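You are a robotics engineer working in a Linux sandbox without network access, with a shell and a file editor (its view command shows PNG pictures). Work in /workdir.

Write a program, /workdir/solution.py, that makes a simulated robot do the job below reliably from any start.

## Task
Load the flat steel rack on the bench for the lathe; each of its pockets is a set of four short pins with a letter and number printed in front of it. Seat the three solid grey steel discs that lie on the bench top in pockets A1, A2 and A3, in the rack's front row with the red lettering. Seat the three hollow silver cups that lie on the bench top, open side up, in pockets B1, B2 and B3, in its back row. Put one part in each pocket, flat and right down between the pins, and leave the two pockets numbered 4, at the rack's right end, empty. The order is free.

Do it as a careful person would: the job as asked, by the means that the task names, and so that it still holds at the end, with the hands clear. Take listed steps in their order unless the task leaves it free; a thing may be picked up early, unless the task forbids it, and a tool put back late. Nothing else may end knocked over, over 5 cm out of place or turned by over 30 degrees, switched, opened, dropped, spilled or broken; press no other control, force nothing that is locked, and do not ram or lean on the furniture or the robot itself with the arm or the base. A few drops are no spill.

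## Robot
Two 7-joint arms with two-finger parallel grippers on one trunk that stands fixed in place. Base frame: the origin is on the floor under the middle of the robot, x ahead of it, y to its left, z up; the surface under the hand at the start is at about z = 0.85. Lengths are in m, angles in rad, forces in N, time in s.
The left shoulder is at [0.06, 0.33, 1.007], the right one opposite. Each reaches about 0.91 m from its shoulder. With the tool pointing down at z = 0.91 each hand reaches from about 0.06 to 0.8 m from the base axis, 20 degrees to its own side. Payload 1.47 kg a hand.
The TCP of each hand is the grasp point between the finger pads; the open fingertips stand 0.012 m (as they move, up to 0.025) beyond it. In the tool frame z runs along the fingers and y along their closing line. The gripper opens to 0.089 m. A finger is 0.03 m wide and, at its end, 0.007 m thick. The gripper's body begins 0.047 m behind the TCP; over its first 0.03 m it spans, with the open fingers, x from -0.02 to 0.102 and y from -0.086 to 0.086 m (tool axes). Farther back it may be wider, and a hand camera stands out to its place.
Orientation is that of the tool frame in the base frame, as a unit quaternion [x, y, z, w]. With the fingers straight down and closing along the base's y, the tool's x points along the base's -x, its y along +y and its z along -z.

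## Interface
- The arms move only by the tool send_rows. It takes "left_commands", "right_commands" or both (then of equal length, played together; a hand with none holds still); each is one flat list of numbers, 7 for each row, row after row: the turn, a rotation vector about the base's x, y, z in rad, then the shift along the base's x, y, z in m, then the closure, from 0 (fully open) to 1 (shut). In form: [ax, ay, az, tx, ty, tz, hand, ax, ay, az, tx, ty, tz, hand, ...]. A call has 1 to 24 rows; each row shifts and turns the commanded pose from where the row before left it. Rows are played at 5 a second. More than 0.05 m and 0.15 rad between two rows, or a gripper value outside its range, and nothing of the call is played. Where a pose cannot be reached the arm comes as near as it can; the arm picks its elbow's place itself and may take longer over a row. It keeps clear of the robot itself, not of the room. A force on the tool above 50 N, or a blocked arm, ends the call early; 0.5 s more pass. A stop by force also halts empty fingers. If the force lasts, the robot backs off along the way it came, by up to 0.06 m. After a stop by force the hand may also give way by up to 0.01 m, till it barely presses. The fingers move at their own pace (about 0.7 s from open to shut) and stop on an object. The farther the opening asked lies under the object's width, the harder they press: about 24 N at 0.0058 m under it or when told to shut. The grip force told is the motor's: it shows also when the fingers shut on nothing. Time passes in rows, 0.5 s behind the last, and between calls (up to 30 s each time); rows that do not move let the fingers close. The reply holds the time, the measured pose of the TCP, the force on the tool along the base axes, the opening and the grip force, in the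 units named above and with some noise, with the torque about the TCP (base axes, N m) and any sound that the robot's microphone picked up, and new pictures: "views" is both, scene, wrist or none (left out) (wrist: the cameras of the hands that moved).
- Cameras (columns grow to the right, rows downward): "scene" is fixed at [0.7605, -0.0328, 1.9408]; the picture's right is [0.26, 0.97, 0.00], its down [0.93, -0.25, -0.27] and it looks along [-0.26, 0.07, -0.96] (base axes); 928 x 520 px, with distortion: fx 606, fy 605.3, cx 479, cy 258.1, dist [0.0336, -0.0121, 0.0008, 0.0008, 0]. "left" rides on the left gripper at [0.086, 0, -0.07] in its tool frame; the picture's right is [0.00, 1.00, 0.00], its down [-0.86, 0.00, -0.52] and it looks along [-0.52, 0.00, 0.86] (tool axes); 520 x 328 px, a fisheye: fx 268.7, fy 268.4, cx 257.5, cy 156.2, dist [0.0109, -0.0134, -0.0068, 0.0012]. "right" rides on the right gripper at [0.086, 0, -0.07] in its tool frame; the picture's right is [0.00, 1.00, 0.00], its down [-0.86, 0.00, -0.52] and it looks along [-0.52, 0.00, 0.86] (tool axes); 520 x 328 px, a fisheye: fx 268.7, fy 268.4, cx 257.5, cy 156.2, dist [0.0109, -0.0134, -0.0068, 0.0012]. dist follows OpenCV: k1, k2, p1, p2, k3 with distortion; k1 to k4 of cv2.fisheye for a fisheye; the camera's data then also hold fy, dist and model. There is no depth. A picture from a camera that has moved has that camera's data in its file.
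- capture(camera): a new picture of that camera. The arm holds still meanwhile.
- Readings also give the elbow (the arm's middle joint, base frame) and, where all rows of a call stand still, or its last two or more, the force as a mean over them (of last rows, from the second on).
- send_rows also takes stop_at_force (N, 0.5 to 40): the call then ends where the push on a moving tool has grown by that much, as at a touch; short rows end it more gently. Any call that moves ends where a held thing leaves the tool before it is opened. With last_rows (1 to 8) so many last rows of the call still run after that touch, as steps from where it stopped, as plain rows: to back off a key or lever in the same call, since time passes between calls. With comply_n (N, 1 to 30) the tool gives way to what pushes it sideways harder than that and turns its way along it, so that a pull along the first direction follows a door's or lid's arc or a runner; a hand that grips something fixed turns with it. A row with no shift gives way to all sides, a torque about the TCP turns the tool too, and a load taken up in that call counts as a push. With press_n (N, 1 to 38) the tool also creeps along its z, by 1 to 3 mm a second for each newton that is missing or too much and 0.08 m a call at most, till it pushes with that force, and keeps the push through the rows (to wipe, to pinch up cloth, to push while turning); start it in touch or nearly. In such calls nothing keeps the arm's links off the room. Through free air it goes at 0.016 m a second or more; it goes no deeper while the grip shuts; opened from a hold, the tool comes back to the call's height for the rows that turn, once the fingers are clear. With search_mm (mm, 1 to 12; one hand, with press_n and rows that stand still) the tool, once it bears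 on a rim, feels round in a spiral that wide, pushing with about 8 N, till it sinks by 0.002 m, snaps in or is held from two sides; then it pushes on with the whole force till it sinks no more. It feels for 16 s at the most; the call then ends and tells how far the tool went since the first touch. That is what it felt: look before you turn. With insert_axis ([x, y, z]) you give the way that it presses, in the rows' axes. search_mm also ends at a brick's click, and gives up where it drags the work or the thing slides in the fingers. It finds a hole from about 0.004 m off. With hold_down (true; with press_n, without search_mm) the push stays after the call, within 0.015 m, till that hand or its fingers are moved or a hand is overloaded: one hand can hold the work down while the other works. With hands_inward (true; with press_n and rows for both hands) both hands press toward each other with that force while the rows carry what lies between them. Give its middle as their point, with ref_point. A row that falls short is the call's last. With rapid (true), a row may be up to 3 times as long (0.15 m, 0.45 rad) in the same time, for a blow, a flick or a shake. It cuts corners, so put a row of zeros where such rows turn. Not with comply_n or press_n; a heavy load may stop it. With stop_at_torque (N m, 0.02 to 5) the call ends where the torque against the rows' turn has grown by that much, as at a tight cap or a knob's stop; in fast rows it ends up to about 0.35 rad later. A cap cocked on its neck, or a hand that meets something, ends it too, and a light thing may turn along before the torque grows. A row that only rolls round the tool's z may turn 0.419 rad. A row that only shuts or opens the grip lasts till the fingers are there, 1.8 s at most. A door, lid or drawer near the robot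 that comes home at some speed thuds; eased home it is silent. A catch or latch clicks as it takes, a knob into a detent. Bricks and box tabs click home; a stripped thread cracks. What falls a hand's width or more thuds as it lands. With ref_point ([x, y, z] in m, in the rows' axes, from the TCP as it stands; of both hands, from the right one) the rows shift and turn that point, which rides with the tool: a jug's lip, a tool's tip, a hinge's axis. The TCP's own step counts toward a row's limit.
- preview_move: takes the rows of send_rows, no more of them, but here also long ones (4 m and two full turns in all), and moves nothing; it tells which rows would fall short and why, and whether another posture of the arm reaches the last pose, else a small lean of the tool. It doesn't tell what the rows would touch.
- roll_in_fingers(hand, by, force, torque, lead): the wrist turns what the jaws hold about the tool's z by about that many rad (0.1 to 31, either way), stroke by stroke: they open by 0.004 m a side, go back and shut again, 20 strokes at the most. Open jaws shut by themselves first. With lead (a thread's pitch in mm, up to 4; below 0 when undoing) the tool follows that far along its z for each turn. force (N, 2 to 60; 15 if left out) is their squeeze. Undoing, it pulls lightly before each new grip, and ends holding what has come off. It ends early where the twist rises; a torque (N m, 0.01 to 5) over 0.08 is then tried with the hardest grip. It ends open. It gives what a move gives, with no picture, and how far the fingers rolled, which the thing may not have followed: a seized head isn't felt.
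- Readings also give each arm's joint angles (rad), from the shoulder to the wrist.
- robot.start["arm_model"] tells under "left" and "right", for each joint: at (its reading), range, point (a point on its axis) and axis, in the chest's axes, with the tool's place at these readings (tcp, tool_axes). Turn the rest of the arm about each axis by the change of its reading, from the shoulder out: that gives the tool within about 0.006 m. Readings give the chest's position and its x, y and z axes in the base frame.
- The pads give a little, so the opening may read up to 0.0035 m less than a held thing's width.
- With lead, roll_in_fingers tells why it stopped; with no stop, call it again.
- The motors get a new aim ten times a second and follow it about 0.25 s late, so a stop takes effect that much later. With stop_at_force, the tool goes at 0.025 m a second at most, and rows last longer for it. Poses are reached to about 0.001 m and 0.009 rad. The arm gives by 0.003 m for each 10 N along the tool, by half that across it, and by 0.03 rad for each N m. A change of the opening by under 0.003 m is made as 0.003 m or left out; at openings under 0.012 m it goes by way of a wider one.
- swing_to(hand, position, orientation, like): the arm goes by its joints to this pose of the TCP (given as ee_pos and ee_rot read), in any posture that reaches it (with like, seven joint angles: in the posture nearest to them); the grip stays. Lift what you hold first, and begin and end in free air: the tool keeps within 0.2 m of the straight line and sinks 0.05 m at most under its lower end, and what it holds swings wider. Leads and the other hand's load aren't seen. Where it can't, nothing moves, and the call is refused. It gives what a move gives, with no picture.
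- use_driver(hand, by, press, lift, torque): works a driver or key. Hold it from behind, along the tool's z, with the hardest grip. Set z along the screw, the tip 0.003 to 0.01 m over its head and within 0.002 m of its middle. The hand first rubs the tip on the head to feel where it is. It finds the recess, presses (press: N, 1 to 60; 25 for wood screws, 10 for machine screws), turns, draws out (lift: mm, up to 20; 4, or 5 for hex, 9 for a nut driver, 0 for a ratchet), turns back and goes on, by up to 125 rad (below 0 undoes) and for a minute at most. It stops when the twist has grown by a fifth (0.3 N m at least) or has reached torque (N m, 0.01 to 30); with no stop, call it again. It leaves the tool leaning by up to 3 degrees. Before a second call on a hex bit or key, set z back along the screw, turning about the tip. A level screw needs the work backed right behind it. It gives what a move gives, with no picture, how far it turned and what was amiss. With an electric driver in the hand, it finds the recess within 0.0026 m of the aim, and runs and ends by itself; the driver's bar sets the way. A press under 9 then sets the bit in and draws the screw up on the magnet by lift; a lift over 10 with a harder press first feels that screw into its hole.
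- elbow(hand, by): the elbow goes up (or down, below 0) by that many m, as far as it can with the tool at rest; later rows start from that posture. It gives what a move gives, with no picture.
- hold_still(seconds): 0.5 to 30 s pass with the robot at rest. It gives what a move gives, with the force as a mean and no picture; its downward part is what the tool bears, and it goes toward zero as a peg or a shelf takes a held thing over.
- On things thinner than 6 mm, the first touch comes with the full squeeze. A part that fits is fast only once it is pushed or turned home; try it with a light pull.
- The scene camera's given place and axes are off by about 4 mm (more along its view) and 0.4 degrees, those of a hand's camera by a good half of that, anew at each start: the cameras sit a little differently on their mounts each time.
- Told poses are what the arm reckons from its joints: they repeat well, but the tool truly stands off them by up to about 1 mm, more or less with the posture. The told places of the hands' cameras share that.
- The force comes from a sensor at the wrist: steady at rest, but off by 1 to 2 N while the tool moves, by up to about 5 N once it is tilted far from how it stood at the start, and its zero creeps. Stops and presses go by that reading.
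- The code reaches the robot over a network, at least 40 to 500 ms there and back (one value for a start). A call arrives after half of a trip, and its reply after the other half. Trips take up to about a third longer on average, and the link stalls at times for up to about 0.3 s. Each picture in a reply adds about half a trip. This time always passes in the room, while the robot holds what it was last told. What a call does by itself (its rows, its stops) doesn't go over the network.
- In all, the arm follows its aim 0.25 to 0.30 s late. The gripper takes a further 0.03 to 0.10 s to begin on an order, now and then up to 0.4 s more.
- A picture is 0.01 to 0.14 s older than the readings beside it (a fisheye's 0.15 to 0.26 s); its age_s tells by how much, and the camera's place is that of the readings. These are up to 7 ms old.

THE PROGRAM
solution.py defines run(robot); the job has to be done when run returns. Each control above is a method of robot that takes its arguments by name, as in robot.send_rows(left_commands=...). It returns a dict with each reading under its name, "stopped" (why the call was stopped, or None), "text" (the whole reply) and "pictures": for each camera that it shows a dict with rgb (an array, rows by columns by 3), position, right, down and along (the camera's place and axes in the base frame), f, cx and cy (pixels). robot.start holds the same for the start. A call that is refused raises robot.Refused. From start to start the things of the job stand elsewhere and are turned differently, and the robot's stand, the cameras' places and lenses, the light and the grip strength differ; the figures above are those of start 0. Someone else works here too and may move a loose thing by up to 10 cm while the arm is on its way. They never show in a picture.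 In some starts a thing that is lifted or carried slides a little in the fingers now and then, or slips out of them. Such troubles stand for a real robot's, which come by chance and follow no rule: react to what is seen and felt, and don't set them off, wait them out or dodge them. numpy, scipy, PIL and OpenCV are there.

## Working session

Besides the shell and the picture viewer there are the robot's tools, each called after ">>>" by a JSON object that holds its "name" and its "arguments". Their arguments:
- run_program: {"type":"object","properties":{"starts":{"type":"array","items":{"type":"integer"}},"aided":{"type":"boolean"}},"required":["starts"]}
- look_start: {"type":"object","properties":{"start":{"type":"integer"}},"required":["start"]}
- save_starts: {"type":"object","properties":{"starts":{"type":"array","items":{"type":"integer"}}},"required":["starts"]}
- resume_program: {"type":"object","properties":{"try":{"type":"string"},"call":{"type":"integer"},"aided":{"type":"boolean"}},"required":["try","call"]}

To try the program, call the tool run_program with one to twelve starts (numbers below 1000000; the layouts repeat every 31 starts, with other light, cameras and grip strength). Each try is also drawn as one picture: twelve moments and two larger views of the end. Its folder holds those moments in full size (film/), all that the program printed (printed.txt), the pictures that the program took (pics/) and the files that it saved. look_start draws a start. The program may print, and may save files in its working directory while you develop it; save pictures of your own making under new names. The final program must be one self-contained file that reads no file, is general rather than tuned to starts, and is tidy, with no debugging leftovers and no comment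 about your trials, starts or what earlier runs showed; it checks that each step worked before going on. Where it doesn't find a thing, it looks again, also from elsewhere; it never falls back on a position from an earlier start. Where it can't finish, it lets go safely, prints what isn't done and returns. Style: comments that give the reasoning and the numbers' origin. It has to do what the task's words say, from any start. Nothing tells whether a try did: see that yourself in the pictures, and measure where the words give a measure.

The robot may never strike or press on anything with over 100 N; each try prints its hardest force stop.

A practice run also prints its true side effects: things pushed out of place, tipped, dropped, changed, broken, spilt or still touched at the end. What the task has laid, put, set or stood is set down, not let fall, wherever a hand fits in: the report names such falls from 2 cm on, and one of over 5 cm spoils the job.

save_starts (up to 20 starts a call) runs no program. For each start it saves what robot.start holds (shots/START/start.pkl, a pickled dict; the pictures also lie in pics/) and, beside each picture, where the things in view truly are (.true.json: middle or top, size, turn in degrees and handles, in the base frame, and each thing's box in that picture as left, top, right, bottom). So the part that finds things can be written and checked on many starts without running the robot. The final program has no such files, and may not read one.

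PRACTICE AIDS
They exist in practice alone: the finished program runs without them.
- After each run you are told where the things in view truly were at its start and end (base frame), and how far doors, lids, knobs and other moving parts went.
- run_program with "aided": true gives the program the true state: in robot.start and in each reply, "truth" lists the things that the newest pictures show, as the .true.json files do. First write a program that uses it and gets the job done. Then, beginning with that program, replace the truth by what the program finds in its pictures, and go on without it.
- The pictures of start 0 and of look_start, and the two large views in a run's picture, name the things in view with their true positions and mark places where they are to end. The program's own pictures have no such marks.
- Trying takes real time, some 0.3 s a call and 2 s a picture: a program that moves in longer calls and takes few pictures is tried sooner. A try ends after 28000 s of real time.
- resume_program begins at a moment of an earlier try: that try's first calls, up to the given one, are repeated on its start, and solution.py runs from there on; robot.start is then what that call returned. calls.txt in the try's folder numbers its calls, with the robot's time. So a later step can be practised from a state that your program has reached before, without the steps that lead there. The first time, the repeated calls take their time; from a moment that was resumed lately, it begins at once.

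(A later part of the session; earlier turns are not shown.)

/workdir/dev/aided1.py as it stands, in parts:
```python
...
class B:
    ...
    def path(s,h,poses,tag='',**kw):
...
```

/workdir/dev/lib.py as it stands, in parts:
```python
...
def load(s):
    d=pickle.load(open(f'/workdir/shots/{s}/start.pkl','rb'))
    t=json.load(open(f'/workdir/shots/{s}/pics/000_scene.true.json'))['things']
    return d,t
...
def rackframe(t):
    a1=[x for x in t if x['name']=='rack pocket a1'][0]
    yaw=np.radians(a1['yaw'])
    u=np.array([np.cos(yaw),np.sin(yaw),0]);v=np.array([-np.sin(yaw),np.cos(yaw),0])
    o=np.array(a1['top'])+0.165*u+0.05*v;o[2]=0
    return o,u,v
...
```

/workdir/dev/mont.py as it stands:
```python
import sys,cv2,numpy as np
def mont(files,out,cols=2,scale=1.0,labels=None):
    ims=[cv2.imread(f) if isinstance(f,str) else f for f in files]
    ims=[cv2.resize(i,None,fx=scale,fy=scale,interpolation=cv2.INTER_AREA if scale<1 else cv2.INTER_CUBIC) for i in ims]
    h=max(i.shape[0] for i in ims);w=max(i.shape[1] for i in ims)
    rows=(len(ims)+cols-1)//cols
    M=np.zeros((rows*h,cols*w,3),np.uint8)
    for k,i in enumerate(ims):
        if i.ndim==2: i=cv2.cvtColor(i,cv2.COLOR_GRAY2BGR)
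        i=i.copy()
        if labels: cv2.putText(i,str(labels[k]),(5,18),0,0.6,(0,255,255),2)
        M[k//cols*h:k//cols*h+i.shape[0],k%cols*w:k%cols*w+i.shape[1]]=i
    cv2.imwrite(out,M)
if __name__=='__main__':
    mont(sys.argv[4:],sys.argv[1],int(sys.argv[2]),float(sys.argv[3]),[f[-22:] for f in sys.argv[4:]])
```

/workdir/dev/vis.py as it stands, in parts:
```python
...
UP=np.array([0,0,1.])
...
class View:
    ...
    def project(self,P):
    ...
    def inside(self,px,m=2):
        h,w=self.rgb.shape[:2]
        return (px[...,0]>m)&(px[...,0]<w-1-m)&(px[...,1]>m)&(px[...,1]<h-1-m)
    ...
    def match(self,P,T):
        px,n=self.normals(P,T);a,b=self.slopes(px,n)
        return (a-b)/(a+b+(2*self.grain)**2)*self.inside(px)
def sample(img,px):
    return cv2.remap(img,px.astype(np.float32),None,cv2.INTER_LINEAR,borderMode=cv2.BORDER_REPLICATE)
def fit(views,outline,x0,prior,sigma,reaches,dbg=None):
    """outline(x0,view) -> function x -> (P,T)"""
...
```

View /workdir/dev/m.png

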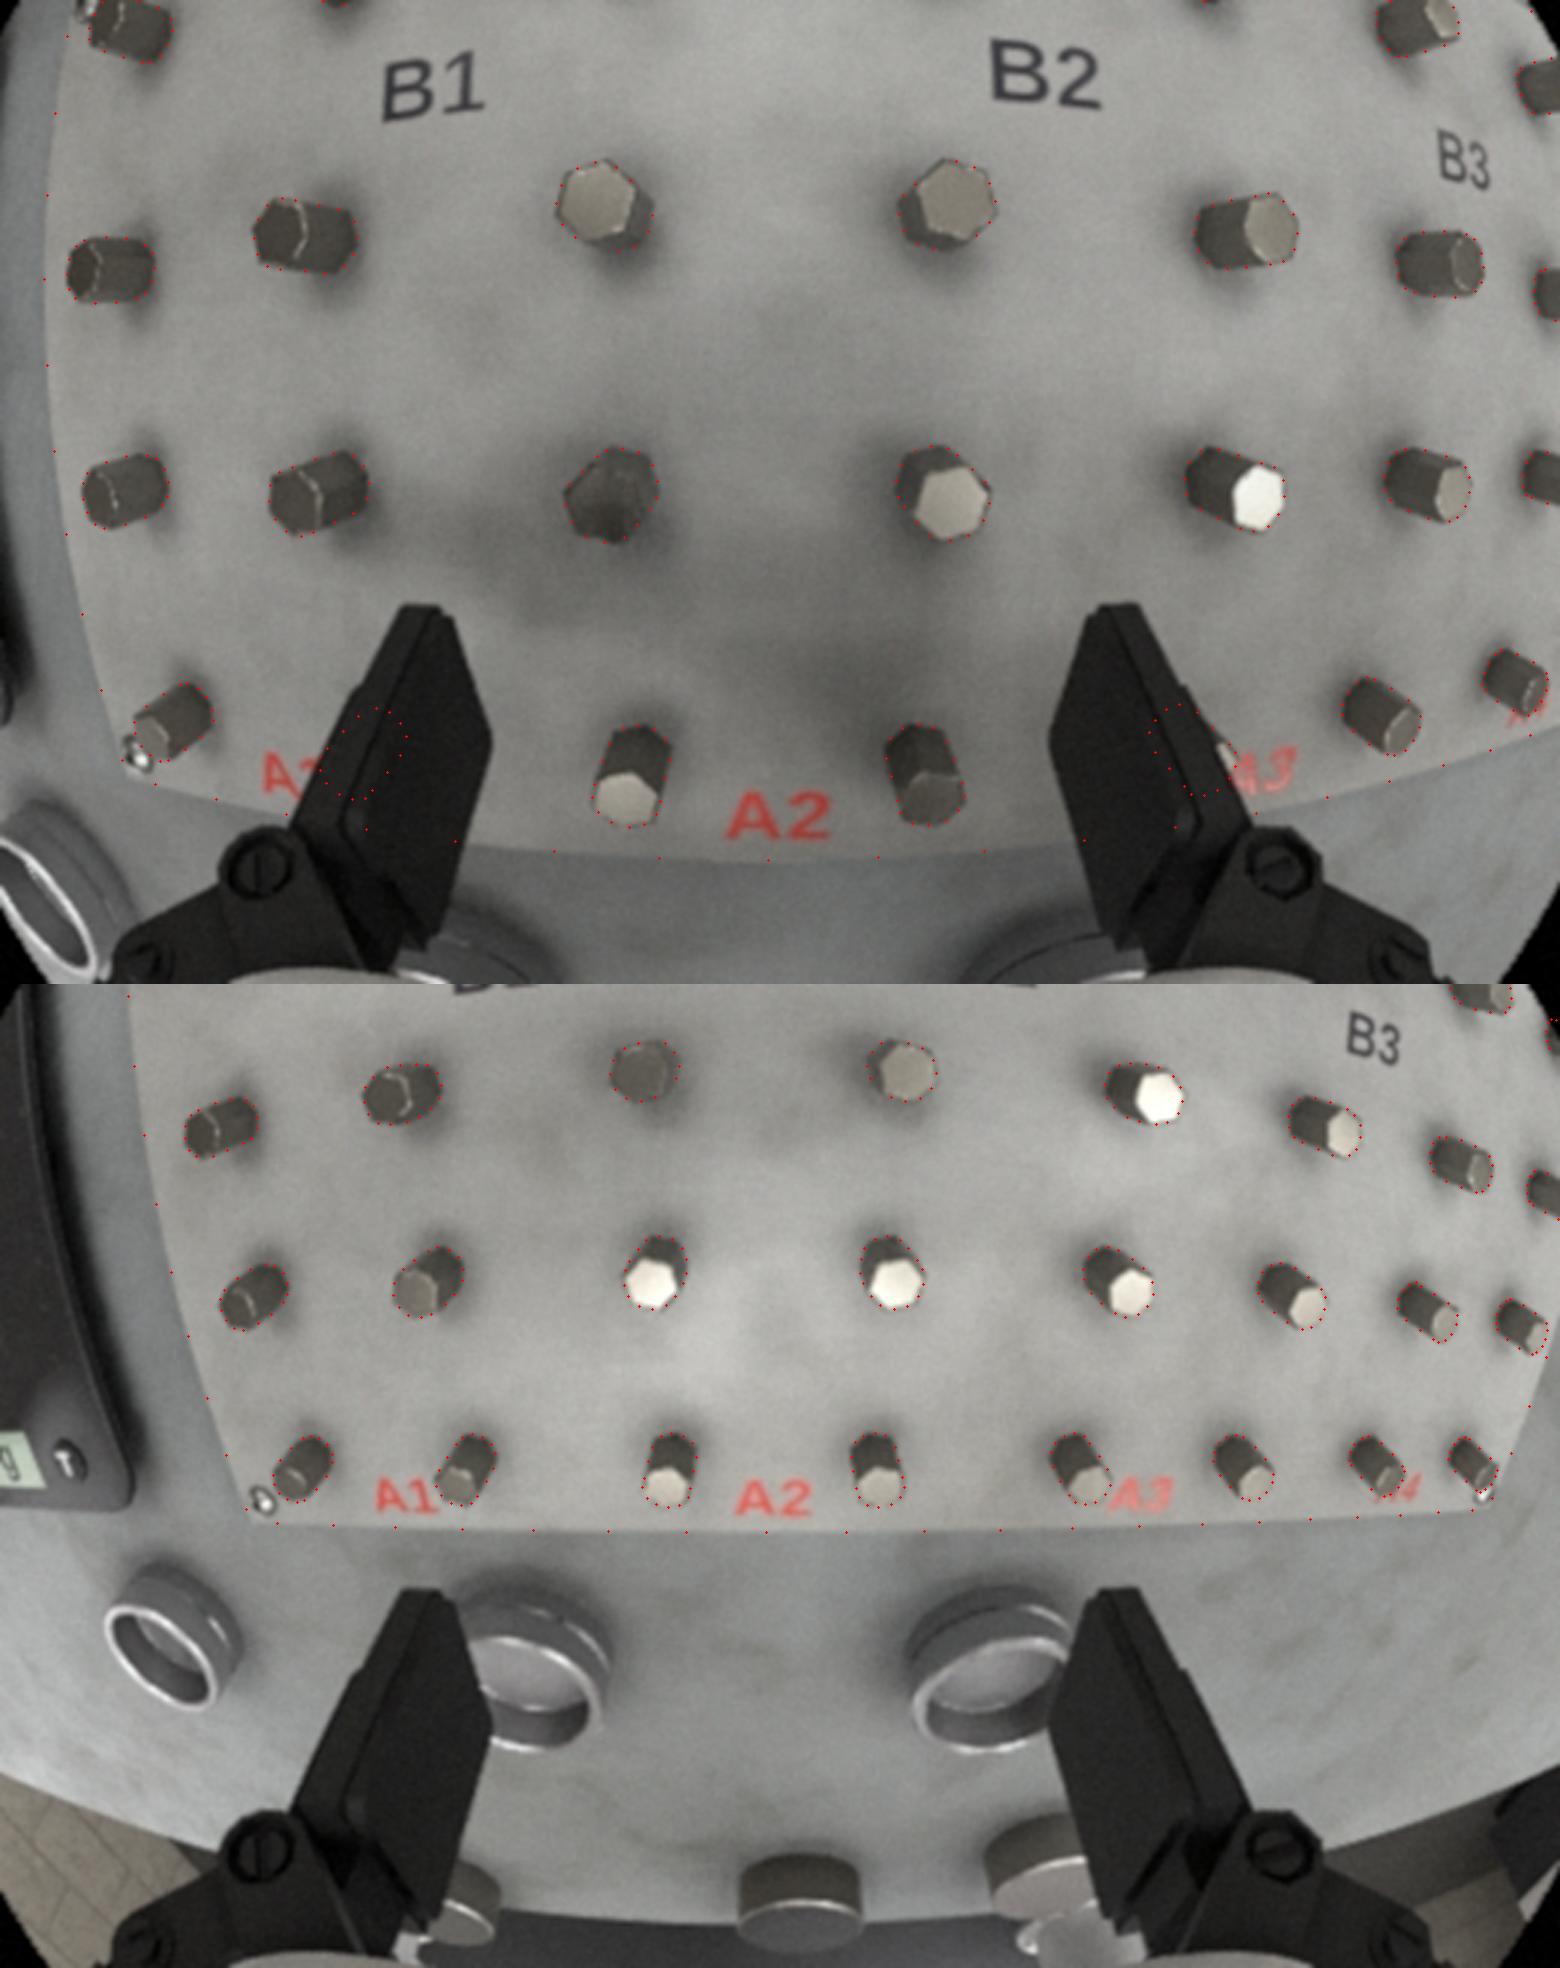

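```bash
cd /workdir; cat >> dev/vis.py <<'E'

def dirs(a):
    a=np.asarray(a,float);return np.stack([np.cos(a),np.sin(a),0*a],-1)
POCKETS=np.array([[-0.165+0.11*i,v,0] for v in(-0.05,0.05) for i in range(4)])
PIN_ANGLES=np.tile(np.radians([45,135,225,315]),8)
PINS=np.repeat(POCKETS,4,0)+0.038*dirs(PIN_ANGLES)
PIN_R=0.006;PIN_H=0.017;HALF=np.array([0.228,0.104])
def rack_axes(x): return Rot.from_rotvec([x[3],x[4],0]).as_matrix()@Rot.from_rotvec(x[5]*UP).as_matrix()
def rack_outline(x0,view):
    eye=(view.origin-x0[:3])@rack_axes(x0)
    a=PIN_ANGLES[:,None]+np.arange(6)*np.pi/3
    n,t=dirs(a),dirs(a+np.pi/2);mid=PINS[:,None]+PIN_R*n
    facing=((eye-mid)*n).sum(-1)>0
    P=[];T=[]
    for s in(-0.25,0.25):
        P.append((mid+s*PIN_R*t+(~facing)[...,None]*PIN_H*UP).reshape(-1,3));T.append(t.reshape(-1,3))
    m=(facing!=np.roll(facing,-1,1))&(np.linalg.norm((eye-PINS)[:,:2],axis=1)>0.25*eye[2])[:,None]
    for s in(0.3,0.7):
        P.append((mid+PIN_R*0.57735*t+s*PIN_H*UP)[m]);T.append(np.tile(UP,(m.sum(),1)))
    P,T=np.concatenate(P),np.concatenate(T)
    def f(x):
        R=rack_axes(x);return P@R.T+x[:3],T@R.T
    return f
class Plan:
    def __init__(self,view,middle,half,z,cell):
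        n=int(half/cell);g=np.arange(-n,n+1)*cell
        self.cell=cell
        self.points=np.stack([*np.meshgrid(middle[0]+g,middle[1]+g),np.full((2*n+1,)*2,z)],-1)
        px=view.project(self.points);self.seen=view.inside(px)
        self.rgb=sample(view.rgb,px)
        gx,gy=sample(view.gx,px),sample(view.gy,px)
        dpx,dpy=np.gradient(px,axis=1),np.gradient(px,axis=0)
        scale=np.sqrt(np.abs(dpx[...,0]*dpy[...,1]-dpx[...,1]*dpy[...,0]))[...,None]+1e-9
        ex=(gx*dpx[...,:1]+gy*dpx[...,1:])/scale;ey=(gx*dpy[...,:1]+gy*dpy[...,1:])/scale
        xx,yy,xy=(ex*ex).sum(-1),(ey*ey).sum(-1),(ex*ey).sum(-1)
        norm=self.seen/(xx+yy+(2.5*view.grain)**2)
        self.cos2=((xx-yy)*norm).astype(np.float32);self.sin2=(2*xy*norm).astype(np.float32)
    def rings(self,radius,width):
        n=int((radius+3*width)/self.cell);x,y=np.meshgrid(*[np.arange(-n,n+1)*self.cell]*2)
        k=np.exp(-0.5*((np.hypot(x,y)-radius)/width)**2);k/=k.sum();a=2*np.arctan2(y,x)
        f=lambda im,k:cv2.filter2D(im,-1,k.astype(np.float32),borderType=cv2.BORDER_CONSTANT)
        return f(self.cos2,k*np.cos(a))+f(self.sin2,k*np.sin(a))
    def peaks(self,score,least,apart):
        score=score.copy();out=[]
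        while score.max()>least and len(out)<20:
            i,j=np.unravel_index(score.argmax(),score.shape)
            out.append((self.points[i,j].copy(),float(score[i,j])))
            cv2.circle(score,(int(j),int(i)),int(apart/self.cell),-1,-1)
        return out
def search_rack(view,middle,half,yaws):
    plan=Plan(view,middle,half+0.25,PLATE_Z+PIN_H/2,0.002)
    pins=cv2.GaussianBlur(plan.rings(0.007,0.002),(0,0),0.7)
    n=int(half/plan.cell);c=len(pins)//2
    best=(-9,)
    for yaw in yaws:
        R=Rot.from_rotvec(yaw*UP).as_matrix()
        tot=sum(pins[c+i-n:c+i+n+1,c+j-n:c+j+n+1] for j,i in np.rint((PINS@R.T)[:,:2]/plan.cell).astype(int))/len(PINS)
        i,j=np.unravel_index(tot.argmax(),tot.shape)
        if tot[i,j]>best[0]: best=(tot[i,j],plan.points[c-n+i,c-n+j],yaw)
    s,p,yaw=best
    return np.array([p[0],p[1],PLATE_Z,0,0,yaw]),s
def redness(view,x):
    u,v=np.meshgrid(np.linspace(-0.012,0.012,13),np.linspace(-0.102,-0.086,9))
    P=np.stack([POCKETS[:4,0,None]+u.ravel(),np.tile(v.ravel(),(4,1)),np.zeros((4,u.size))],-1)
    c=sample(view.rgb,view.project(P@rack_axes(x).T+x[:3]))
    r=(c[...,0]-c[...,1])/(c.mean(-1)+10)
    return float(np.median(np.percentile(r,90,axis=1)-np.percentile(r,10,axis=1)))
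E
cat > dev/t_scene.py <<'E'
import sys,time; sys.path.insert(0,'dev')
from vis import *
from lib import load,rackframe
np.set_printoptions(precision=1,suppress=True,linewidth=220)
for s in range(40):
    d,t=load(s);o,u,v_=rackframe(t)
    t0=time.time()
    v=View(d['pictures']['scene'])
    x,sc=search_rack(v,[0.55,0],0.75,np.radians(np.arange(-180,0,1.5)))
    t1=time.time()
    x,q=fit([v],rack_outline,x,x,[.01,.01,.006,1e-3,1e-3,.03],[3,2,1.5,1.5])
    x2=x+[0,0,0,0,0,np.pi]
    plan=Plan(v,x[:2],0.75,0.877,0.0015)
    sc_=plan.rings(0.0295,0.001)
    inner=plan.rings(0.0245,0.001)
    R=rack_axes(x)
    out=[]
    for p,c in plan.peaks(sc_,0.25,0.05):
        l=(p-x[:3])@R
        tt=[k for k in t if k['name'] in('steel billet','turned bearing cup') and np.linalg.norm((np.array(k['centre'])-p)[:2])<0.03]
        i,j=np.rint((p-plan.points[0,0])[1::-1]/plan.cell).astype(int)
        if tt: out.append(f"{tt[0]['name'][0]}{c:.2f}/{inner[i,j]:.2f}")
        elif l[1]<0.11: out.append(f"X{c:.2f}({l[0]:.2f},{l[1]:.2f})")
    print(s,f'{sc:.2f} {q:.2f} g{v.grain:.1f}',(x[:3]-o-[0,0,.862])*1000,f'{np.degrees(x[5]):.1f} red {redness(v,x):.2f} {redness(v,x2):.2f} {t1-t0:.1f}s {time.time()-t1:.1f}s',*out)
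E
python3 dev/t_scene.py
```

```text
0 0.39 0.72 g2.0 [-0.6  1.3  0.1] -90.1 red 0.33 0.01 6.3s 2.3s t0.96/0.46 t0.95/0.51 t0.93/0.57 s0.84/0.32 s0.75/0.32 s0.67/0.07 X0.65(0.33,0.03) X0.56(0.58,-0.02) X0.49(-0.19,-0.68) X0.46(-0.30,-0.07) X0.46(0.03,-0.51) X0.45(0.10,-0.52) X0.44(-0.42,-0.07) X0.44(0.45,-0.11) X0.42(0.49,0.04) X0.40(0.45,-0.02) X0.39(-0.51,-0.60) X0.39(0.08,-0.46) X0.38(-0.41,0.09)
1 0.42 0.77 g2.8 [-1.8 -1.8  4.9] -90.3 red 0.41 0.02 5.7s 2.1s t0.92/0.58 t0.91/0.58 t0.89/0.58 s0.83/0.15 s0.71/0.17 X0.50(-0.30,0.09) s0.47/0.02 X0.41(-0.30,-0.07) X0.39(0.51,0.09) X0.38(-0.42,-0.07) X0.37(-0.42,0.09)
2 0.43 0.76 g2.1 [7.5 7.7 6.1] -89.5 red 0.46 0.01 4.1s 1.8s t0.94/0.70 t0.94/0.62 s0.81/0.14 t0.80/0.39 s0.66/0.06 X0.51(0.11,-0.35) s0.49/0.02 X0.46(-0.30,-0.07) X0.45(-0.23,-0.71) X0.45(-0.42,-0.07)
3 0.42 0.80 g2.1 [-4.   3.4 -1.2] -89.7 red 0.48 0.01 3.0s 2.1s t0.95/0.68 t0.95/0.79 t0.88/0.63 s0.70/0.17 s0.65/0.05 s0.64/0.12 X0.52(0.25,-0.36) X0.42(-0.30,-0.07) X0.40(0.16,-0.55) X0.40(-0.12,-0.69) X0.40(0.43,0.03) X0.40(0.52,0.08) X0.37(-0.26,-0.34) X0.34(-0.21,-0.08)
4 0.42 0.80 g2.4 [ 5.8 -6.8  0.2] -90.2 red 0.47 0.02 4.4s 2.8s t0.94/0.63 t0.93/0.62 t0.85/0.59 s0.79/0.23 X0.51(0.43,0.05) s0.47/0.06 X0.45(-0.15,-0.71) s0.45/0.11 X0.43(-0.30,-0.07) X0.38(0.26,-0.64) X0.37(-0.42,-0.07)
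5 0.41 0.75 g1.8 [-2.2  5.2 -2.4] -89.8 red 0.40 0.01 4.2s 3.5s t0.95/0.72 t0.94/0.63 t0.85/0.51 s0.78/0.33 s0.64/0.14 s0.51/0.03 X0.47(0.13,-0.36) X0.45(-0.30,-0.07) X0.42(0.30,-0.70) X0.41(-0.41,-0.07) X0.41(-0.36,-0.35) X0.40(-0.41,0.09) X0.39(-0.35,-0.54)
6 0.47 0.83 g1.7 [ 4.4 -9.7  3.3] -134.7 red 0.44 0.01 3.1s 2.7s t0.97/0.71 t0.96/0.68 t0.95/0.71 s0.78/0.16 s0.78/0.32 s0.73/0.11 X0.62(0.08,-0.22) X0.47(0.05,-0.49) X0.43(-0.30,-0.07) X0.43(-0.06,-0.81) X0.42(0.51,0.10)
7 0.54 0.76 g2.3 [10.3 -1.1 -0.3] -90.0 red 0.29 0.02 2.6s 3.8s t0.93/0.34 t0.91/0.37 s0.86/0.43 t0.73/0.39 s0.59/0.14 X0.55(-0.10,-0.72) X0.51(0.49,0.05) X0.48(0.28,-0.49) s0.46/0.33 X0.46(0.02,-0.44) X0.44(-0.49,-0.55) X0.43(-0.29,-0.27)
8 0.50 0.78 g1.4 [-7.6  1.  -1. ] -90.3 red 0.33 0.01 2.6s 2.7s t0.96/0.46 t0.95/0.50 s0.77/0.48 t0.65/0.17 s0.62/0.27 X0.47(-0.17,-0.65) X0.46(-0.29,-0.07) X0.45(0.16,-0.66) X0.43(0.12,-0.53) X0.43(-0.41,0.09) X0.43(-0.54,-0.48) X0.42(-0.41,-0.07) X0.42(-0.32,-0.27)
9 0.44 0.70 g1.7 [6.5 0.5 1.6] -90.0 red 0.27 0.01 4.5s 2.9s t0.96/0.61 t0.95/0.54 s0.85/0.37 s0.82/0.24 t0.81/0.59 s0.67/0.03 X0.64(0.33,0.03) X0.51(0.03,-0.62) X0.47(0.09,-0.55) X0.46(-0.30,-0.07) X0.46(0.58,-0.02) X0.45(-0.31,-0.49) X0.45(0.46,-0.11) X0.45(-0.36,-0.47) X0.44(-0.42,-0.07) X0.44(0.09,-0.60) X0.42(0.49,0.04) X0.42(0.42,0.01)
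10 0.37 0.69 g2.1 [-8.7  2.6 -0.6] -90.0 red 0.36 0.02 3.3s 2.3s t0.97/0.61 t0.92/0.57 X0.81(0.59,-0.02) s0.79/0.22 s0.70/0.08 s0.66/0.24 X0.57(0.33,0.03) X0.49(-0.57,-0.71) t0.46/0.30 X0.46(-0.30,-0.07) X0.44(-0.14,-0.67) X0.44(0.42,0.01) X0.43(-0.41,-0.07) X0.42(0.50,0.04) X0.42(0.18,-0.57) X0.42(-0.31,-0.49) X0.41(0.46,-0.11) X0.41(-0.39,-0.49)
11 0.46 0.85 g1.6 [-5.9  3.2  2.8] -89.6 red 0.46 0.01 4.3s 2.4s t0.97/0.64 t0.96/0.69 t0.88/0.70 s0.85/0.13 s0.76/0.05 s0.73/0.21 X0.47(0.43,0.04) X0.45(-0.30,-0.07) X0.41(-0.49,-0.61) X0.40(-0.21,-0.09) X0.39(-0.47,-0.69)
12 0.52 0.88 g1.6 [-7.2 -3.2  3.3] -89.9 red 0.41 0.01 2.9s 2.9s t0.97/0.69 t0.96/0.67 t0.96/0.75 s0.90/0.23 s0.71/0.22 s0.65/0.03 X0.53(-0.16,-0.72) X0.45(-0.30,-0.07) X0.45(0.15,-0.29) X0.44(-0.42,-0.07)
13 0.46 0.64 g2.1 [ 4.9 -1.9 -2.7] -90.2 red 0.39 0.01 2.4s 2.6s t0.95/0.63 t0.95/0.66 t0.83/0.53 s0.81/0.44 s0.77/0.05 s0.76/0.21 X0.59(0.23,-0.41) X0.53(0.54,0.01) X0.48(0.17,-0.56) X0.45(-0.30,-0.07) X0.45(0.44,-0.12) X0.43(-0.09,-0.72) X0.42(-0.41,-0.07) X0.42(-0.30,-0.51) X0.40(0.47,0.06) X0.39(0.23,-0.66) X0.38(0.13,-0.45) X0.38(-0.30,0.09) X0.37(-0.41,0.09)
14 0.42 0.76 g1.6 [ 1.5 -7.2  0.6] -90.0 red 0.34 0.01 2.8s 1.9s t0.98/0.72 t0.98/0.67 X0.86(0.61,0.01) s0.80/0.42 s0.73/0.18 t0.68/0.57 s0.67/0.41 X0.57(0.23,-0.30) X0.53(0.33,0.03) X0.50(-0.20,-0.43) X0.50(0.46,-0.11) X0.50(0.31,-0.69) X0.49(0.12,-0.34) X0.46(-0.11,-0.68) X0.45(-0.30,-0.07) X0.44(0.51,0.06) X0.43(0.22,-0.48)
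15 0.45 0.82 g1.9 [-1.8 -2.6 -3.3] -90.2 red 0.51 0.01 3.5s 2.1s t0.92/0.67 t0.87/0.58 s0.75/0.22 s0.72/0.21 s0.65/0.15 t0.58/0.58 X0.47(0.03,-0.31) X0.42(-0.29,-0.07) X0.41(-0.41,-0.07) X0.39(-0.16,-0.69) X0.39(-0.41,0.09) X0.38(0.22,-0.56) X0.36(-0.29,0.09)
16 0.60 0.80 g1.8 [ -2.8 -10.2   0.8] -89.7 red 0.35 0.01 3.9s 2.1s t0.98/0.70 s0.86/0.26 s0.86/0.56 t0.84/0.35 t0.65/0.40 X0.61(-0.38,-0.36) s0.58/0.16 X0.50(-0.13,-0.69) X0.49(-0.30,-0.07) X0.48(0.30,-0.53) X0.46(0.17,-0.67) X0.46(0.02,-0.40) X0.45(-0.14,-0.40) X0.45(0.45,-0.12) X0.44(-0.41,-0.07)
17 0.41 0.60 g2.6 [10.8 -0.2 -1.1] -89.8 red 0.39 0.02 3.4s 2.4s t0.96/0.60 t0.95/0.59 s0.74/0.29 s0.71/0.34 t0.69/0.51 X0.50(0.23,-0.41) X0.45(0.56,0.02) X0.44(-0.30,-0.07) X0.44(-0.05,-0.68) s0.43/0.03 X0.41(-0.41,-0.07) X0.41(-0.29,-0.47) X0.40(0.48,0.06) X0.40(0.32,-0.45) X0.40(0.44,-0.12) X0.38(-0.41,0.09) X0.37(0.16,-0.44) X0.37(-0.30,0.09) X0.34(-0.36,-0.45)
18 0.50 0.78 g1.6 [-4.  -0.5  0.2] -90.3 red 0.37 0.01 4.5s 2.5s t0.97/0.68 t0.96/0.77 t0.92/0.55 s0.82/0.29 s0.77/0.30 X0.66(0.09,-0.31) X0.62(0.54,-0.00) s0.59/0.08 X0.56(-0.58,-0.68) X0.51(-0.52,-0.35) X0.48(-0.30,-0.07) X0.47(0.44,-0.12) X0.45(-0.02,-0.36) X0.44(0.33,-0.70) X0.44(-0.54,-0.59) X0.42(-0.41,-0.07) X0.41(-0.48,-0.54) X0.41(0.34,0.03) X0.40(-0.18,-0.63)
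19 0.46 0.77 g1.7 [-0.   5.5 -2. ] -89.7 red 0.28 0.01 3.0s 2.6s t0.96/0.44 t0.94/0.55 s0.83/0.55 t0.73/0.37 s0.65/0.28 X0.58(0.55,0.08) X0.47(0.23,-0.66) X0.45(0.41,0.04) X0.44(-0.29,-0.07) X0.43(-0.31,-0.28)
20 0.50 0.88 g2.0 [ 0.  -7.3  2.4] -89.7 red 0.43 0.01 4.1s 2.3s t0.96/0.67 t0.96/0.64 t0.91/0.73 s0.84/0.23 s0.81/0.30 s0.61/0.07 X0.51(0.24,-0.62) X0.48(0.27,-0.41) X0.43(-0.30,-0.07) X0.43(0.28,-0.70)
21 0.43 0.71 g1.7 [-2.2  8.   2. ] -90.1 red 0.27 0.01 4.2s 2.3s t0.97/0.56 t0.96/0.59 t0.95/0.64 s0.84/0.25 s0.84/0.24 s0.82/0.42 X0.77(0.63,-0.01) X0.64(0.33,0.03) X0.56(-0.58,-0.71) X0.52(0.16,-0.52) X0.51(0.43,0.01) X0.51(-0.37,-0.69) X0.47(0.46,-0.11) X0.46(0.69,0.09) X0.46(-0.30,-0.07) X0.46(-0.25,-0.73) X0.46(-0.42,-0.07)
22 0.52 0.66 g1.8 [-2.7 -6.2 -3.5] -89.8 red 0.40 0.01 3.1s 3.2s t0.97/0.53 t0.97/0.54 s0.84/0.56 s0.77/0.19 t0.75/0.55 s0.69/0.13 X0.46(-0.29,-0.07) X0.46(0.44,-0.12) X0.44(-0.04,-0.67) X0.41(-0.41,0.09) X0.41(0.09,-0.44) X0.41(-0.41,-0.07) X0.39(0.13,-0.41) X0.39(0.24,-0.52) X0.38(-0.42,-0.47) X0.38(-0.30,-0.53)
23 0.49 0.75 g1.4 [1.7 5.1 1.5] -89.9 red 0.41 0.01 3.9s 2.1s t0.96/0.64 t0.95/0.66 s0.79/0.31 t0.79/0.60 s0.78/0.22 X0.77(0.59,0.02) s0.66/0.13 X0.47(0.13,-0.45) X0.47(0.46,-0.11) X0.46(-0.30,-0.07) X0.45(-0.14,-0.68) X0.44(0.06,-0.46) X0.43(-0.42,-0.07) X0.43(0.50,0.06) X0.40(-0.27,-0.44) X0.39(-0.35,-0.43) X0.38(-0.30,0.09) X0.38(0.33,0.03)
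24 0.48 0.75 g1.4 [-9.8  1.1 -0.5] -90.8 red 0.33 0.01 4.5s 2.3s t0.95/0.55 t0.95/0.38 s0.91/0.45 s0.73/0.40 X0.57(0.18,-0.31) X0.54(-0.44,-0.41) s0.53/0.15 t0.52/0.17 X0.48(0.16,-0.69) X0.47(-0.29,-0.07) X0.43(0.07,-0.70) X0.43(-0.41,-0.07)
25 0.43 0.73 g2.6 [-8.1  4.1  4.3] -89.6 red 0.39 0.02 4.7s 3.2s t0.92/0.47 t0.85/0.56 s0.77/0.13 s0.71/0.14 t0.57/0.35 X0.46(-0.18,-0.65) X0.43(-0.30,-0.07) s0.42/0.10 X0.42(-0.42,-0.07) X0.39(-0.41,0.09) X0.37(0.20,-0.52) X0.37(-0.30,0.09) X0.35(0.17,-0.61)
26 0.46 0.66 g2.2 [ 9.   9.6 -3.3] -90.5 red 0.37 0.02 3.8s 3.4s t0.97/0.59 t0.96/0.48 s0.78/0.21 s0.67/0.38 t0.67/0.46 X0.59(-0.35,-0.33) s0.57/0.12 X0.57(0.22,-0.38) X0.44(-0.29,-0.07) X0.42(-0.00,-0.66) X0.41(-0.28,-0.52) X0.41(-0.41,-0.07) X0.40(0.44,-0.11) X0.38(0.53,0.03) X0.38(-0.30,0.09) X0.37(0.42,-0.05) X0.37(0.46,0.07) X0.37(-0.41,0.09) X0.36(-0.34,-0.51)
27 0.48 0.85 g1.8 [ 3.2  2.  -1.3] -90.5 red 0.43 0.01 4.3s 2.7s t0.93/0.65 s0.84/0.52 t0.83/0.44 s0.82/0.21 X0.53(-0.11,-0.30) s0.53/0.10 t0.50/0.27 X0.49(-0.51,-0.68) X0.43(-0.29,-0.07) X0.40(-0.41,0.09) X0.40(-0.33,-0.29) X0.40(-0.41,-0.07) X0.39(-0.71,-0.08) X0.38(-0.72,0.09) X0.38(-0.72,0.04)
28 0.46 0.81 g1.4 [2.9 0.8 5.4] -90.1 red 0.48 0.01 3.5s 2.9s t0.97/0.74 t0.95/0.76 t0.89/0.64 s0.78/0.19 s0.76/0.05 s0.60/0.01 X0.51(-0.31,-0.32) X0.47(-0.20,-0.69) X0.44(-0.30,-0.07) X0.43(-0.42,-0.07) X0.41(0.46,-0.11) X0.38(0.54,0.03) X0.37(0.43,0.03) X0.37(0.08,-0.52) X0.37(-0.21,-0.09)
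29 0.49 0.70 g1.8 [-1.7 -2.4 -3.4] -89.9 red 0.40 0.01 4.5s 2.2s t0.97/0.61 t0.95/0.59 s0.86/0.33 s0.70/0.19 s0.55/0.08 t0.53/0.35 X0.51(-0.00,-0.45) X0.51(-0.43,-0.36) X0.46(-0.29,-0.07) X0.41(-0.41,-0.07) X0.41(-0.07,-0.40) X0.40(-0.17,-0.40) X0.40(-0.13,-0.68) X0.40(0.44,-0.12) X0.40(-0.41,0.09) X0.39(0.16,-0.53)
30 0.45 0.81 g2.0 [-3.4 -2.1 -3.7] -90.2 red 0.43 0.01 3.7s 3.2s t0.98/0.70 t0.96/0.72 t0.92/0.73 s0.72/0.22 s0.70/0.06 s0.61/0.04 X0.45(0.19,-0.61) X0.44(-0.16,-0.73) X0.43(-0.25,-0.41) X0.41(-0.30,-0.07) X0.40(0.45,-0.10) X0.40(-0.31,-0.45) X0.39(0.11,-0.59)
31 0.42 0.65 g2.0 [-3.8  6.3  3. ] -90.1 red 0.36 0.01 3.7s 1.9s t0.96/0.63 t0.93/0.53 s0.81/0.38 X0.70(0.59,-0.00) s0.70/0.26 s0.63/0.04 X0.61(0.14,-0.36) t0.52/0.51 X0.46(0.08,-0.52) X0.45(-0.30,-0.07) X0.45(0.42,0.02) X0.43(-0.42,-0.07) X0.43(0.33,0.03) X0.43(-0.19,-0.68) X0.42(-0.36,-0.47) X0.40(0.46,-0.10) X0.40(-0.57,-0.54) X0.40(0.50,0.05)
32 0.60 0.78 g2.1 [1.8 0.1 1.2] -90.2 red 0.29 0.01 3.4s 1.9s t0.96/0.66 t0.95/0.65 t0.94/0.61 s0.81/0.40 s0.76/0.21 s0.70/0.10 X0.49(0.44,0.05) X0.45(0.35,-0.67) X0.44(-0.30,-0.08) X0.42(0.45,-0.12) X0.42(-0.42,-0.08) X0.41(0.31,-0.27)
33 0.45 0.82 g1.6 [ 1.6  0.7 -2.6] -90.0 red 0.42 0.01 4.1s 1.9s t0.97/0.67 t0.96/0.73 t0.89/0.61 s0.63/0.05 s0.51/0.33 s0.49/0.09 X0.44(-0.30,-0.07)
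34 0.47 0.72 g1.4 [-8.6 -4.7  2.5] -89.9 red 0.33 0.01 5.2s 2.2s t0.97/0.67 t0.92/0.50 t0.81/0.63 X0.76(0.59,-0.00) s0.72/0.27 s0.69/0.35 X0.52(0.33,0.03) s0.50/0.08 X0.48(0.46,-0.10) X0.47(-0.30,-0.07) X0.47(0.16,-0.46) X0.47(-0.10,-0.68) X0.46(0.42,0.02) X0.46(-0.30,-0.44) X0.46(0.09,-0.46) X0.45(-0.42,-0.07) X0.44(0.50,0.05) X0.44(-0.24,-0.44)
35 0.52 0.78 g1.7 [ 2.6  3.5 -3. ] -89.9 red 0.43 0.01 4.8s 2.0s t0.97/0.60 t0.96/0.69 s0.85/0.25 s0.71/0.11 s0.64/0.16 t0.58/0.61 X0.57(-0.39,-0.35) X0.54(0.09,-0.48) X0.47(0.44,-0.12) X0.47(-0.30,-0.07) X0.45(0.03,-0.48) X0.45(0.22,-0.66) X0.44(0.20,-0.60) X0.43(-0.13,-0.68) X0.43(0.53,0.03) X0.41(-0.41,-0.07) X0.39(-0.17,-0.40) X0.38(-0.41,0.09) X0.38(-0.30,0.09)
36 0.47 0.78 g2.4 [5.5 6.5 1.6] -89.9 red 0.26 0.02 4.1s 2.5s t0.96/0.67 t0.94/0.56 t0.85/0.68 s0.75/0.22 s0.63/0.12 X0.47(-0.29,-0.00) s0.41/0.05 X0.40(-0.41,0.09)
37 0.43 0.78 g2.3 [7.7 5.2 1. ] -135.6 red 0.35 0.01 4.9s 3.6s t0.96/0.69 t0.95/0.69 s0.85/0.21 s0.77/0.10 s0.75/0.06 t0.57/0.13 X0.43(0.61,0.08) X0.42(-0.07,-0.80) X0.42(-0.02,-0.26) X0.42(-0.30,-0.07) X0.42(0.21,-0.61) X0.41(0.56,0.08) X0.41(0.45,-0.10) X0.38(0.52,0.02)
38 0.51 0.79 g1.5 [-1.2 -4.2 -0.5] -89.9 red 0.35 0.01 4.8s 4.9s t0.97/0.55 t0.96/0.70 s0.89/0.48 t0.78/0.62 s0.63/0.37 s0.59/0.39 X0.56(-0.31,-0.31) X0.51(0.13,-0.31) X0.51(0.55,0.08) X0.48(-0.10,-0.70) X0.46(0.46,-0.11) X0.44(0.02,-0.35) X0.44(-0.30,-0.07) X0.43(-0.41,-0.07) X0.43(0.48,0.09)
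39 0.53 0.79 g1.8 [ 0.1 -0.6 -0.3] -89.9 red 0.39 0.01 3.9s 3.7s t0.95/0.58 t0.94/0.73 s0.85/0.15 s0.78/0.40 t0.56/0.25 X0.51(0.09,-0.30) X0.45(-0.29,-0.07) X0.44(0.32,-0.59) X0.43(-0.41,-0.07) X0.42(-0.54,-0.47) X0.41(-0.16,-0.64) s0.41/0.14 X0.41(-0.41,0.09) X0.39(0.19,-0.35)
```

```bash
cd /workdir; cat >> dev/vis.py <<'E'
HEIGHT={'disc':0.028,'cup':0.027}
RADIUS=0.03
SHAPE=dict(ch=0.001,floor=0.007,ci=0.001)
def part_axes(x): return Rot.from_rotvec([x[3],x[4],0]).as_matrix()
def part_outline(kind):
    def outline(x0,view):
        eye=(view.origin-x0[:3])@part_axes(x0)
        a=np.arange(60)*np.pi/30;n,t=dirs(a),dirs(a+np.pi/2)
        top=HEIGHT[kind]/2;ch=SHAPE['ch']
        side=n@eye>RADIUS
        circles=[(RADIUS,top-ch,side|True),(RADIUS,ch-top,side&(n@eye>1.15*RADIUS)),(RADIUS-ch,top,side)]
        if kind=='cup':
            fl=SHAPE['floor']-top
            foot=0.025*n+fl*UP;cross=foot+(eye-foot)*(top-fl)/(eye[2]-fl)
            circles+=[(0.025,top-SHAPE['ci'],side|True),(0.025,fl,np.linalg.norm(cross[:,:2],axis=1)<0.023)]
        P=np.concatenate([r*n[m]+z*UP for r,z,m in circles]);T=np.concatenate([t[m] for _,_,m in circles])
        def f(x):
            R=part_axes(x);return P@R.T+x[:3],T@R.T
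        return f
    return outline
def score(views,outline,x):
    s=[]
    for v in views:
        P,T=outline(x,v)(x);s.append(v.match(P[None],T[None])[0])
    return float(np.concatenate(s).mean())
E
cat > dev/t_held.py <<'E'
import sys,time,pickle; sys.path.insert(0,'dev')
from vis import *
from mont import mont
from lib import rackframe
np.set_printoptions(precision=1,suppress=True,linewidth=220)
ims=[];E={'cup':[],'disc':[]}
for r in sys.argv[1:]:
    L=pickle.load(open(f'runs/{r}/log.pkl','rb'))
    o,u,v_=rackframe(L[0]['truth']);yaw=np.arctan2(u[1],u[0])
    for i,e in enumerate(L):
        if e['tag'] not in('over','seated'):continue
        h=e['cam']
        if e['last'][h+'_grip_width']<0.05:continue
        kind='cup' if 'cup' in e['name'] else 'disc'
        v=View(e['pic']);t0=time.time()
        x0=np.array([o[0],o[1],PLATE_Z,0,0,yaw])
        xr,q=fit([v],rack_outline,x0,x0,[.005,.005,.004,.006,.006,.01],[8,6,4,3,2,1.5])
        t1=time.time()
        tcp=np.array(e['last'][h+'_ee_pos'])
        g=np.r_[tcp+0.004*v_-0.0152*UP,0,0]
        best=None
        for dv in(-0.004,0,0.004):
            for dz in(0.002,-0.004):
                x,qq=fit([v],part_outline(kind),g+np.r_[dv*v_+dz*UP,0,0],g,[.005,.005,.005,.03,.03],[5,4,3,2,1.5,1.5])
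                s=score([v],part_outline(kind),x)
                if best is None or s>best[0]:best=(s,x,qq)
        s,x,qq=best
        tt=min([t for t in e['truth'] if t['name']==e['name']],key=lambda t:np.linalg.norm(t['centre']-tcp))
        est=(x[:3]-xr[:3])@rack_axes(xr);tru=(np.array(tt['centre'])-o-PLATE_Z*UP)@np.array([u,v_,UP]).T
        if tt['foot_top_z'][1]-tt['foot_top_z'][0]<0.032:tru[2]=(np.mean(tt['foot_top_z'])+tt['centre'][2])/2-PLATE_Z
        E[kind].append(est-tru)
        print(r,i,e['tag'],h[0],kind,'rack',(xr-x0)*1000,f'{q:.2f} | part {s:.2f} {qq:.2f} err',(est-tru)*1000,'tilt',np.degrees(x[3:]@np.array([u,v_])[:,:2].T),tt['tilt'],f'{t1-t0:.2f} {time.time()-t1:.2f}')
        im=cv2.resize(e['pic']['rgb'][:,:,::-1],None,fx=4,fy=4,interpolation=cv2.INTER_CUBIC)
        for p in v.project(part_outline(kind)(x,v)(x)[0]): cv2.circle(im,(int(p[0]*4+2),int(p[1]*4+2)),1,(0,0,255),-1)
        ims.append(im[560:1220,680:1400])
for k in E: print(k,np.mean(E[k],0)*1000,np.std(E[k],0)*1000)
mont(ims[::7][:6],'dev/m.png',2)
E
python3 dev/t_held.py 004_start5 004_start6 004_start21
```

```text
004_start5 6 over l cup rack [-1.4 -0.7 -3.2  2.3 -1.1  1.3] 0.73 | part 0.53 0.44 err [-0.3  2.   2.9] tilt [0.3 0.1] 1 0.05 0.14
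004_start5 7 over l cup rack [-1.3 -0.8 -2.7  2.3 -1.2  1.1] 0.71 | part 0.51 0.44 err [-0.6  1.1  1.6] tilt [ 0.3 -0. ] 1 0.06 0.18
004_start5 8 seated l cup rack [-1.4 -0.8 -2.6  2.  -0.9  1.5] 0.70 | part 0.55 0.42 err [-0.4  1.   2.4] tilt [-0.1  0. ] 0 0.05 0.16
004_start5 21 over r cup rack [ 0.9 -0.7  2.2 -0.5 -0.5 -0.4] 0.61 | part 0.59 0.43 err [ 0.2 -1.1 -1.6] tilt [-0.1  0.2] 0 0.05 0.15
004_start5 22 over r cup rack [ 0.2 -0.9  1.8  0.4  0.  -0.5] 0.61 | part 0.62 0.47 err [-0.2 -0.6 -0.9] tilt [-0.3  0. ] 0 0.06 0.17
004_start5 23 seated r cup rack [-0.1 -0.8  2.   0.9 -0.1 -0.3] 0.66 | part 0.60 0.49 err [-0.2 -0.1 -1.1] tilt [-0.3  0.2] 0 0.05 0.15
004_start5 30 over l disc rack [-1.2 -0.7 -2.3  1.6 -1.   1.4] 0.70 | part 0.69 0.65 err [-0.5 -0.3 -1. ] tilt [0.2 0.1] 0 0.05 0.11
004_start5 31 over l disc rack [-0.8 -0.6 -2.3  1.9 -1.   0.8] 0.69 | part 0.69 0.67 err [-0.2 -0.5 -1.5] tilt [0.2 0.2] 0 0.06 0.14
004_start5 32 seated l disc rack [-1.4 -0.7 -2.3  0.7 -0.7  1. ] 0.70 | part 0.72 0.71 err [-0.4 -0.1 -0.9] tilt [0.2 0.2] 0 0.05 0.13
004_start5 39 over r disc rack [-0.2 -0.7  1.  -0.1  0.3 -0.5] 0.58 | part 0.71 0.63 err [ 0.3 -0.  -0.5] tilt [0.  0.2] 1 0.05 0.14
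004_start5 40 over r disc rack [ 0.4 -0.9  1.9  0.6 -0.1 -0.5] 0.59 | part 0.69 0.65 err [-0.2 -0.4 -1.7] tilt [ 0.4 -0. ] 0 0.07 0.14
004_start5 41 seated r disc rack [ 0.5 -1.1  1.8  0.5 -0.5 -0.8] 0.59 | part 0.67 0.60 err [-0.7 -0.2 -1.4] tilt [ 0.1 -0.1] 0 0.06 0.15
004_start5 48 over r disc rack [-0.2 -1.8  1.8 -0.5  0.1 -0.5] 0.61 | part 0.65 0.54 err [-0.6  0.1 -1.4] tilt [0.3 0. ] 1 0.07 0.17
004_start5 49 over r disc rack [ 0.3  0.3  2.1  0.1 -0.2  0.7] 0.61 | part 0.64 0.55 err [ 0.9 -0.2 -1.4] tilt [ 0.1 -0. ] 0 0.07 0.15
004_start5 50 seated r disc rack [ 0.3 -1.1  1.9  0.3  0.1 -0.8] 0.63 | part 0.63 0.53 err [-0.   0.4 -1. ] tilt [0. 0.] 0 0.06 0.14
004_start6 6 over r cup rack [-0.7 -0.9  2.7 -0.8 -2.  -1.5] 0.69 | part 0.72 0.54 err [ 1.5 -0.1 -2.9] tilt [-0.   0.1] 1 0.05 0.15
004_start6 7 over r cup rack [-1.4 -1.5  1.2  2.  -0.7 -1.4] 0.68 | part 0.57 0.34 err [-0.4  0.1 -0.1] tilt [0.3 0. ] 1 0.07 0.22
004_start6 8 seated r cup rack [-1.3 -1.8  1.6  0.6 -1.3 -3.1] 0.64 | part 0.58 0.38 err [-0.2 -0.1 -0.8] tilt [0.1 0.2] 1 0.04 0.15
004_start6 28 over r disc rack [-1.2 -1.7  1.7  0.5 -1.4 -1.7] 0.69 | part 0.71 0.59 err [ 0.6  0.1 -1.6] tilt [-0.2  0.1] 2 0.04 0.12
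004_start6 29 over r disc rack [-1.7 -2.   1.6  0.5 -1.  -2.6] 0.70 | part 0.71 0.68 err [-0.3 -0.3 -1.3] tilt [0.  0.1] 1 0.04 0.12
004_start6 30 seated r disc rack [-1.6 -1.9  1.4  0.5 -1.  -2.5] 0.69 | part 0.67 0.63 err [-0.2 -0.2 -1.3] tilt [0.3 0. ] 0 0.05 0.12
004_start6 37 over r disc rack [-1.4 -2.1  1.4  0.7 -0.8 -3.5] 0.67 | part 0.73 0.63 err [-0.1  0.3 -1.1] tilt [ 0.2 -0.1] 0 0.05 0.12
004_start6 38 over r disc rack [-1.3 -2.2  1.6  0.1 -0.2 -3.3] 0.66 | part 0.72 0.65 err [-0.3 -0.2 -1.4] tilt [ 0.2 -0.2] 0 0.06 0.12
004_start6 39 seated r disc rack [-1.2 -2.1  1.7 -0.5 -0.4 -3. ] 0.67 | part 0.77 0.67 err [-0.4 -0.4 -1.2] tilt [0.1 0. ] 0 0.06 0.13
004_start6 46 over r disc rack [-1.2 -3.1  1.1 -0.6 -0.1 -4.3] 0.69 | part 0.62 0.57 err [-0.2 -0.1 -1.3] tilt [0.3 0.2] 1 0.05 0.14
004_start6 47 over r disc rack [-0.9 -2.5  1.3 -0.7  1.3 -4.2] 0.68 | part 0.62 0.56 err [-0.  -0.3 -1.4] tilt [-0.   0.3] 1 0.05 0.13
004_start6 48 seated r disc rack [-1.5 -2.3  1.3 -0.1  0.4 -3.6] 0.71 | part 0.65 0.57 err [ 0.4  0.2 -1.1] tilt [0.1 0.1] 0 0.06 0.15
004_start21 6 over r cup rack [ 0.1  1.   1.9  1.6  0.9 -4. ] 0.68 | part 0.69 0.55 err [-1.   0.2 -1. ] tilt [-0.3  0.3] 0 0.05 0.18
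004_start21 7 over r cup rack [ 0.4  2.1  2.1  3.4  0.4 -2.2] 0.70 | part 0.72 0.55 err [-0.1 -0.1 -1.3] tilt [-0.7  0.3] 0 0.06 0.19
004_start21 8 seated r cup rack [ 0.5  2.1  1.8  1.8  0.8 -2.4] 0.71 | part 0.66 0.53 err [ 0.3 -0.2 -0. ] tilt [-0.3  0.4] 0 0.06 0.20
004_start21 15 over r cup rack [ 1.6  3.   3.4  4.3  0.1 -1.8] 0.62 | part 0.60 0.52 err [ 1.3 -2.2 -3.3] tilt [0.1 0.2] 1 0.06 0.19
004_start21 16 over r cup rack [ 0.3  2.3  1.9  1.   1.9 -3.1] 0.62 | part 0.61 0.47 err [0.2 1.  0. ] tilt [-0.6  0.3] 0 0.05 0.15
004_start21 17 seated r cup rack [ 0.7  2.   1.8  3.5  1.  -3.7] 0.61 | part 0.60 0.53 err [ 0.4 -1.7 -2.3] tilt [0.1 0.1] 0 0.04 0.16
004_start21 24 over r cup rack [ 2.2  2.7  3.8  3.1  0.2 -2.9] 0.60 | part 0.48 0.37 err [ 1.6 -0.9 -6.7] tilt [ 0.2 -0.3] 0 0.05 0.16
004_start21 25 over r cup rack [ 1.2  2.3  2.5  3.5  1.8 -3.1] 0.58 | part 0.52 0.34 err [0.8 1.1 0.8] tilt [-0.2  0.4] 0 0.05 0.18
004_start21 26 seated r cup rack [ 1.   1.9  2.6  3.   2.  -3.6] 0.59 | part 0.48 0.38 err [ 0.9 -0.5 -5.1] tilt [ 0.1 -0.2] 0 0.05 0.20
004_start21 33 over r disc rack [-0.1  2.   1.1  1.   0.5 -1.9] 0.60 | part 0.77 0.75 err [ 0.7  0.6 -0.6] tilt [-0.   0.2] 0 0.05 0.13
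004_start21 34 over r disc rack [ 0.1  0.6  0.7  0.9  0.4 -2.9] 0.63 | part 0.77 0.77 err [-1.4  0.3 -0.4] tilt [-0. -0.] 1 0.05 0.14
004_start21 35 seated r disc rack [ 0.3  1.4  1.2  1.   0.8 -3.4] 0.61 | part 0.75 0.66 err [ 0.2 -0.1 -0.7] tilt [0.1 0.1] 0 0.05 0.12
004_start21 48 over r disc rack [ 1.3  0.1  1.3  3.9  1.8 -6.2] 0.68 | part 0.69 0.56 err [-1.2  0.1 -0.7] tilt [-0.2  0.2] 0 0.05 0.12
004_start21 49 over r disc rack [ 0.9  1.7  2.1  2.2  2.1 -4. ] 0.69 | part 0.67 0.56 err [-0.2 -0.2 -1.4] tilt [-0.2  0.2] 0 0.05 0.13
004_start21 50 seated r disc rack [ 1.4  1.3  1.7  3.   1.7 -4.4] 0.71 | part 0.63 0.56 err [-0.4  0.1 -1. ] tilt [-0.3  0.2] 0 0.05 0.13
cup [ 0.2 -0.1 -1.1] [0.7 1.  2.3]
disc [-0.2 -0.1 -1.1] [0.5 0.3 0.3]
```

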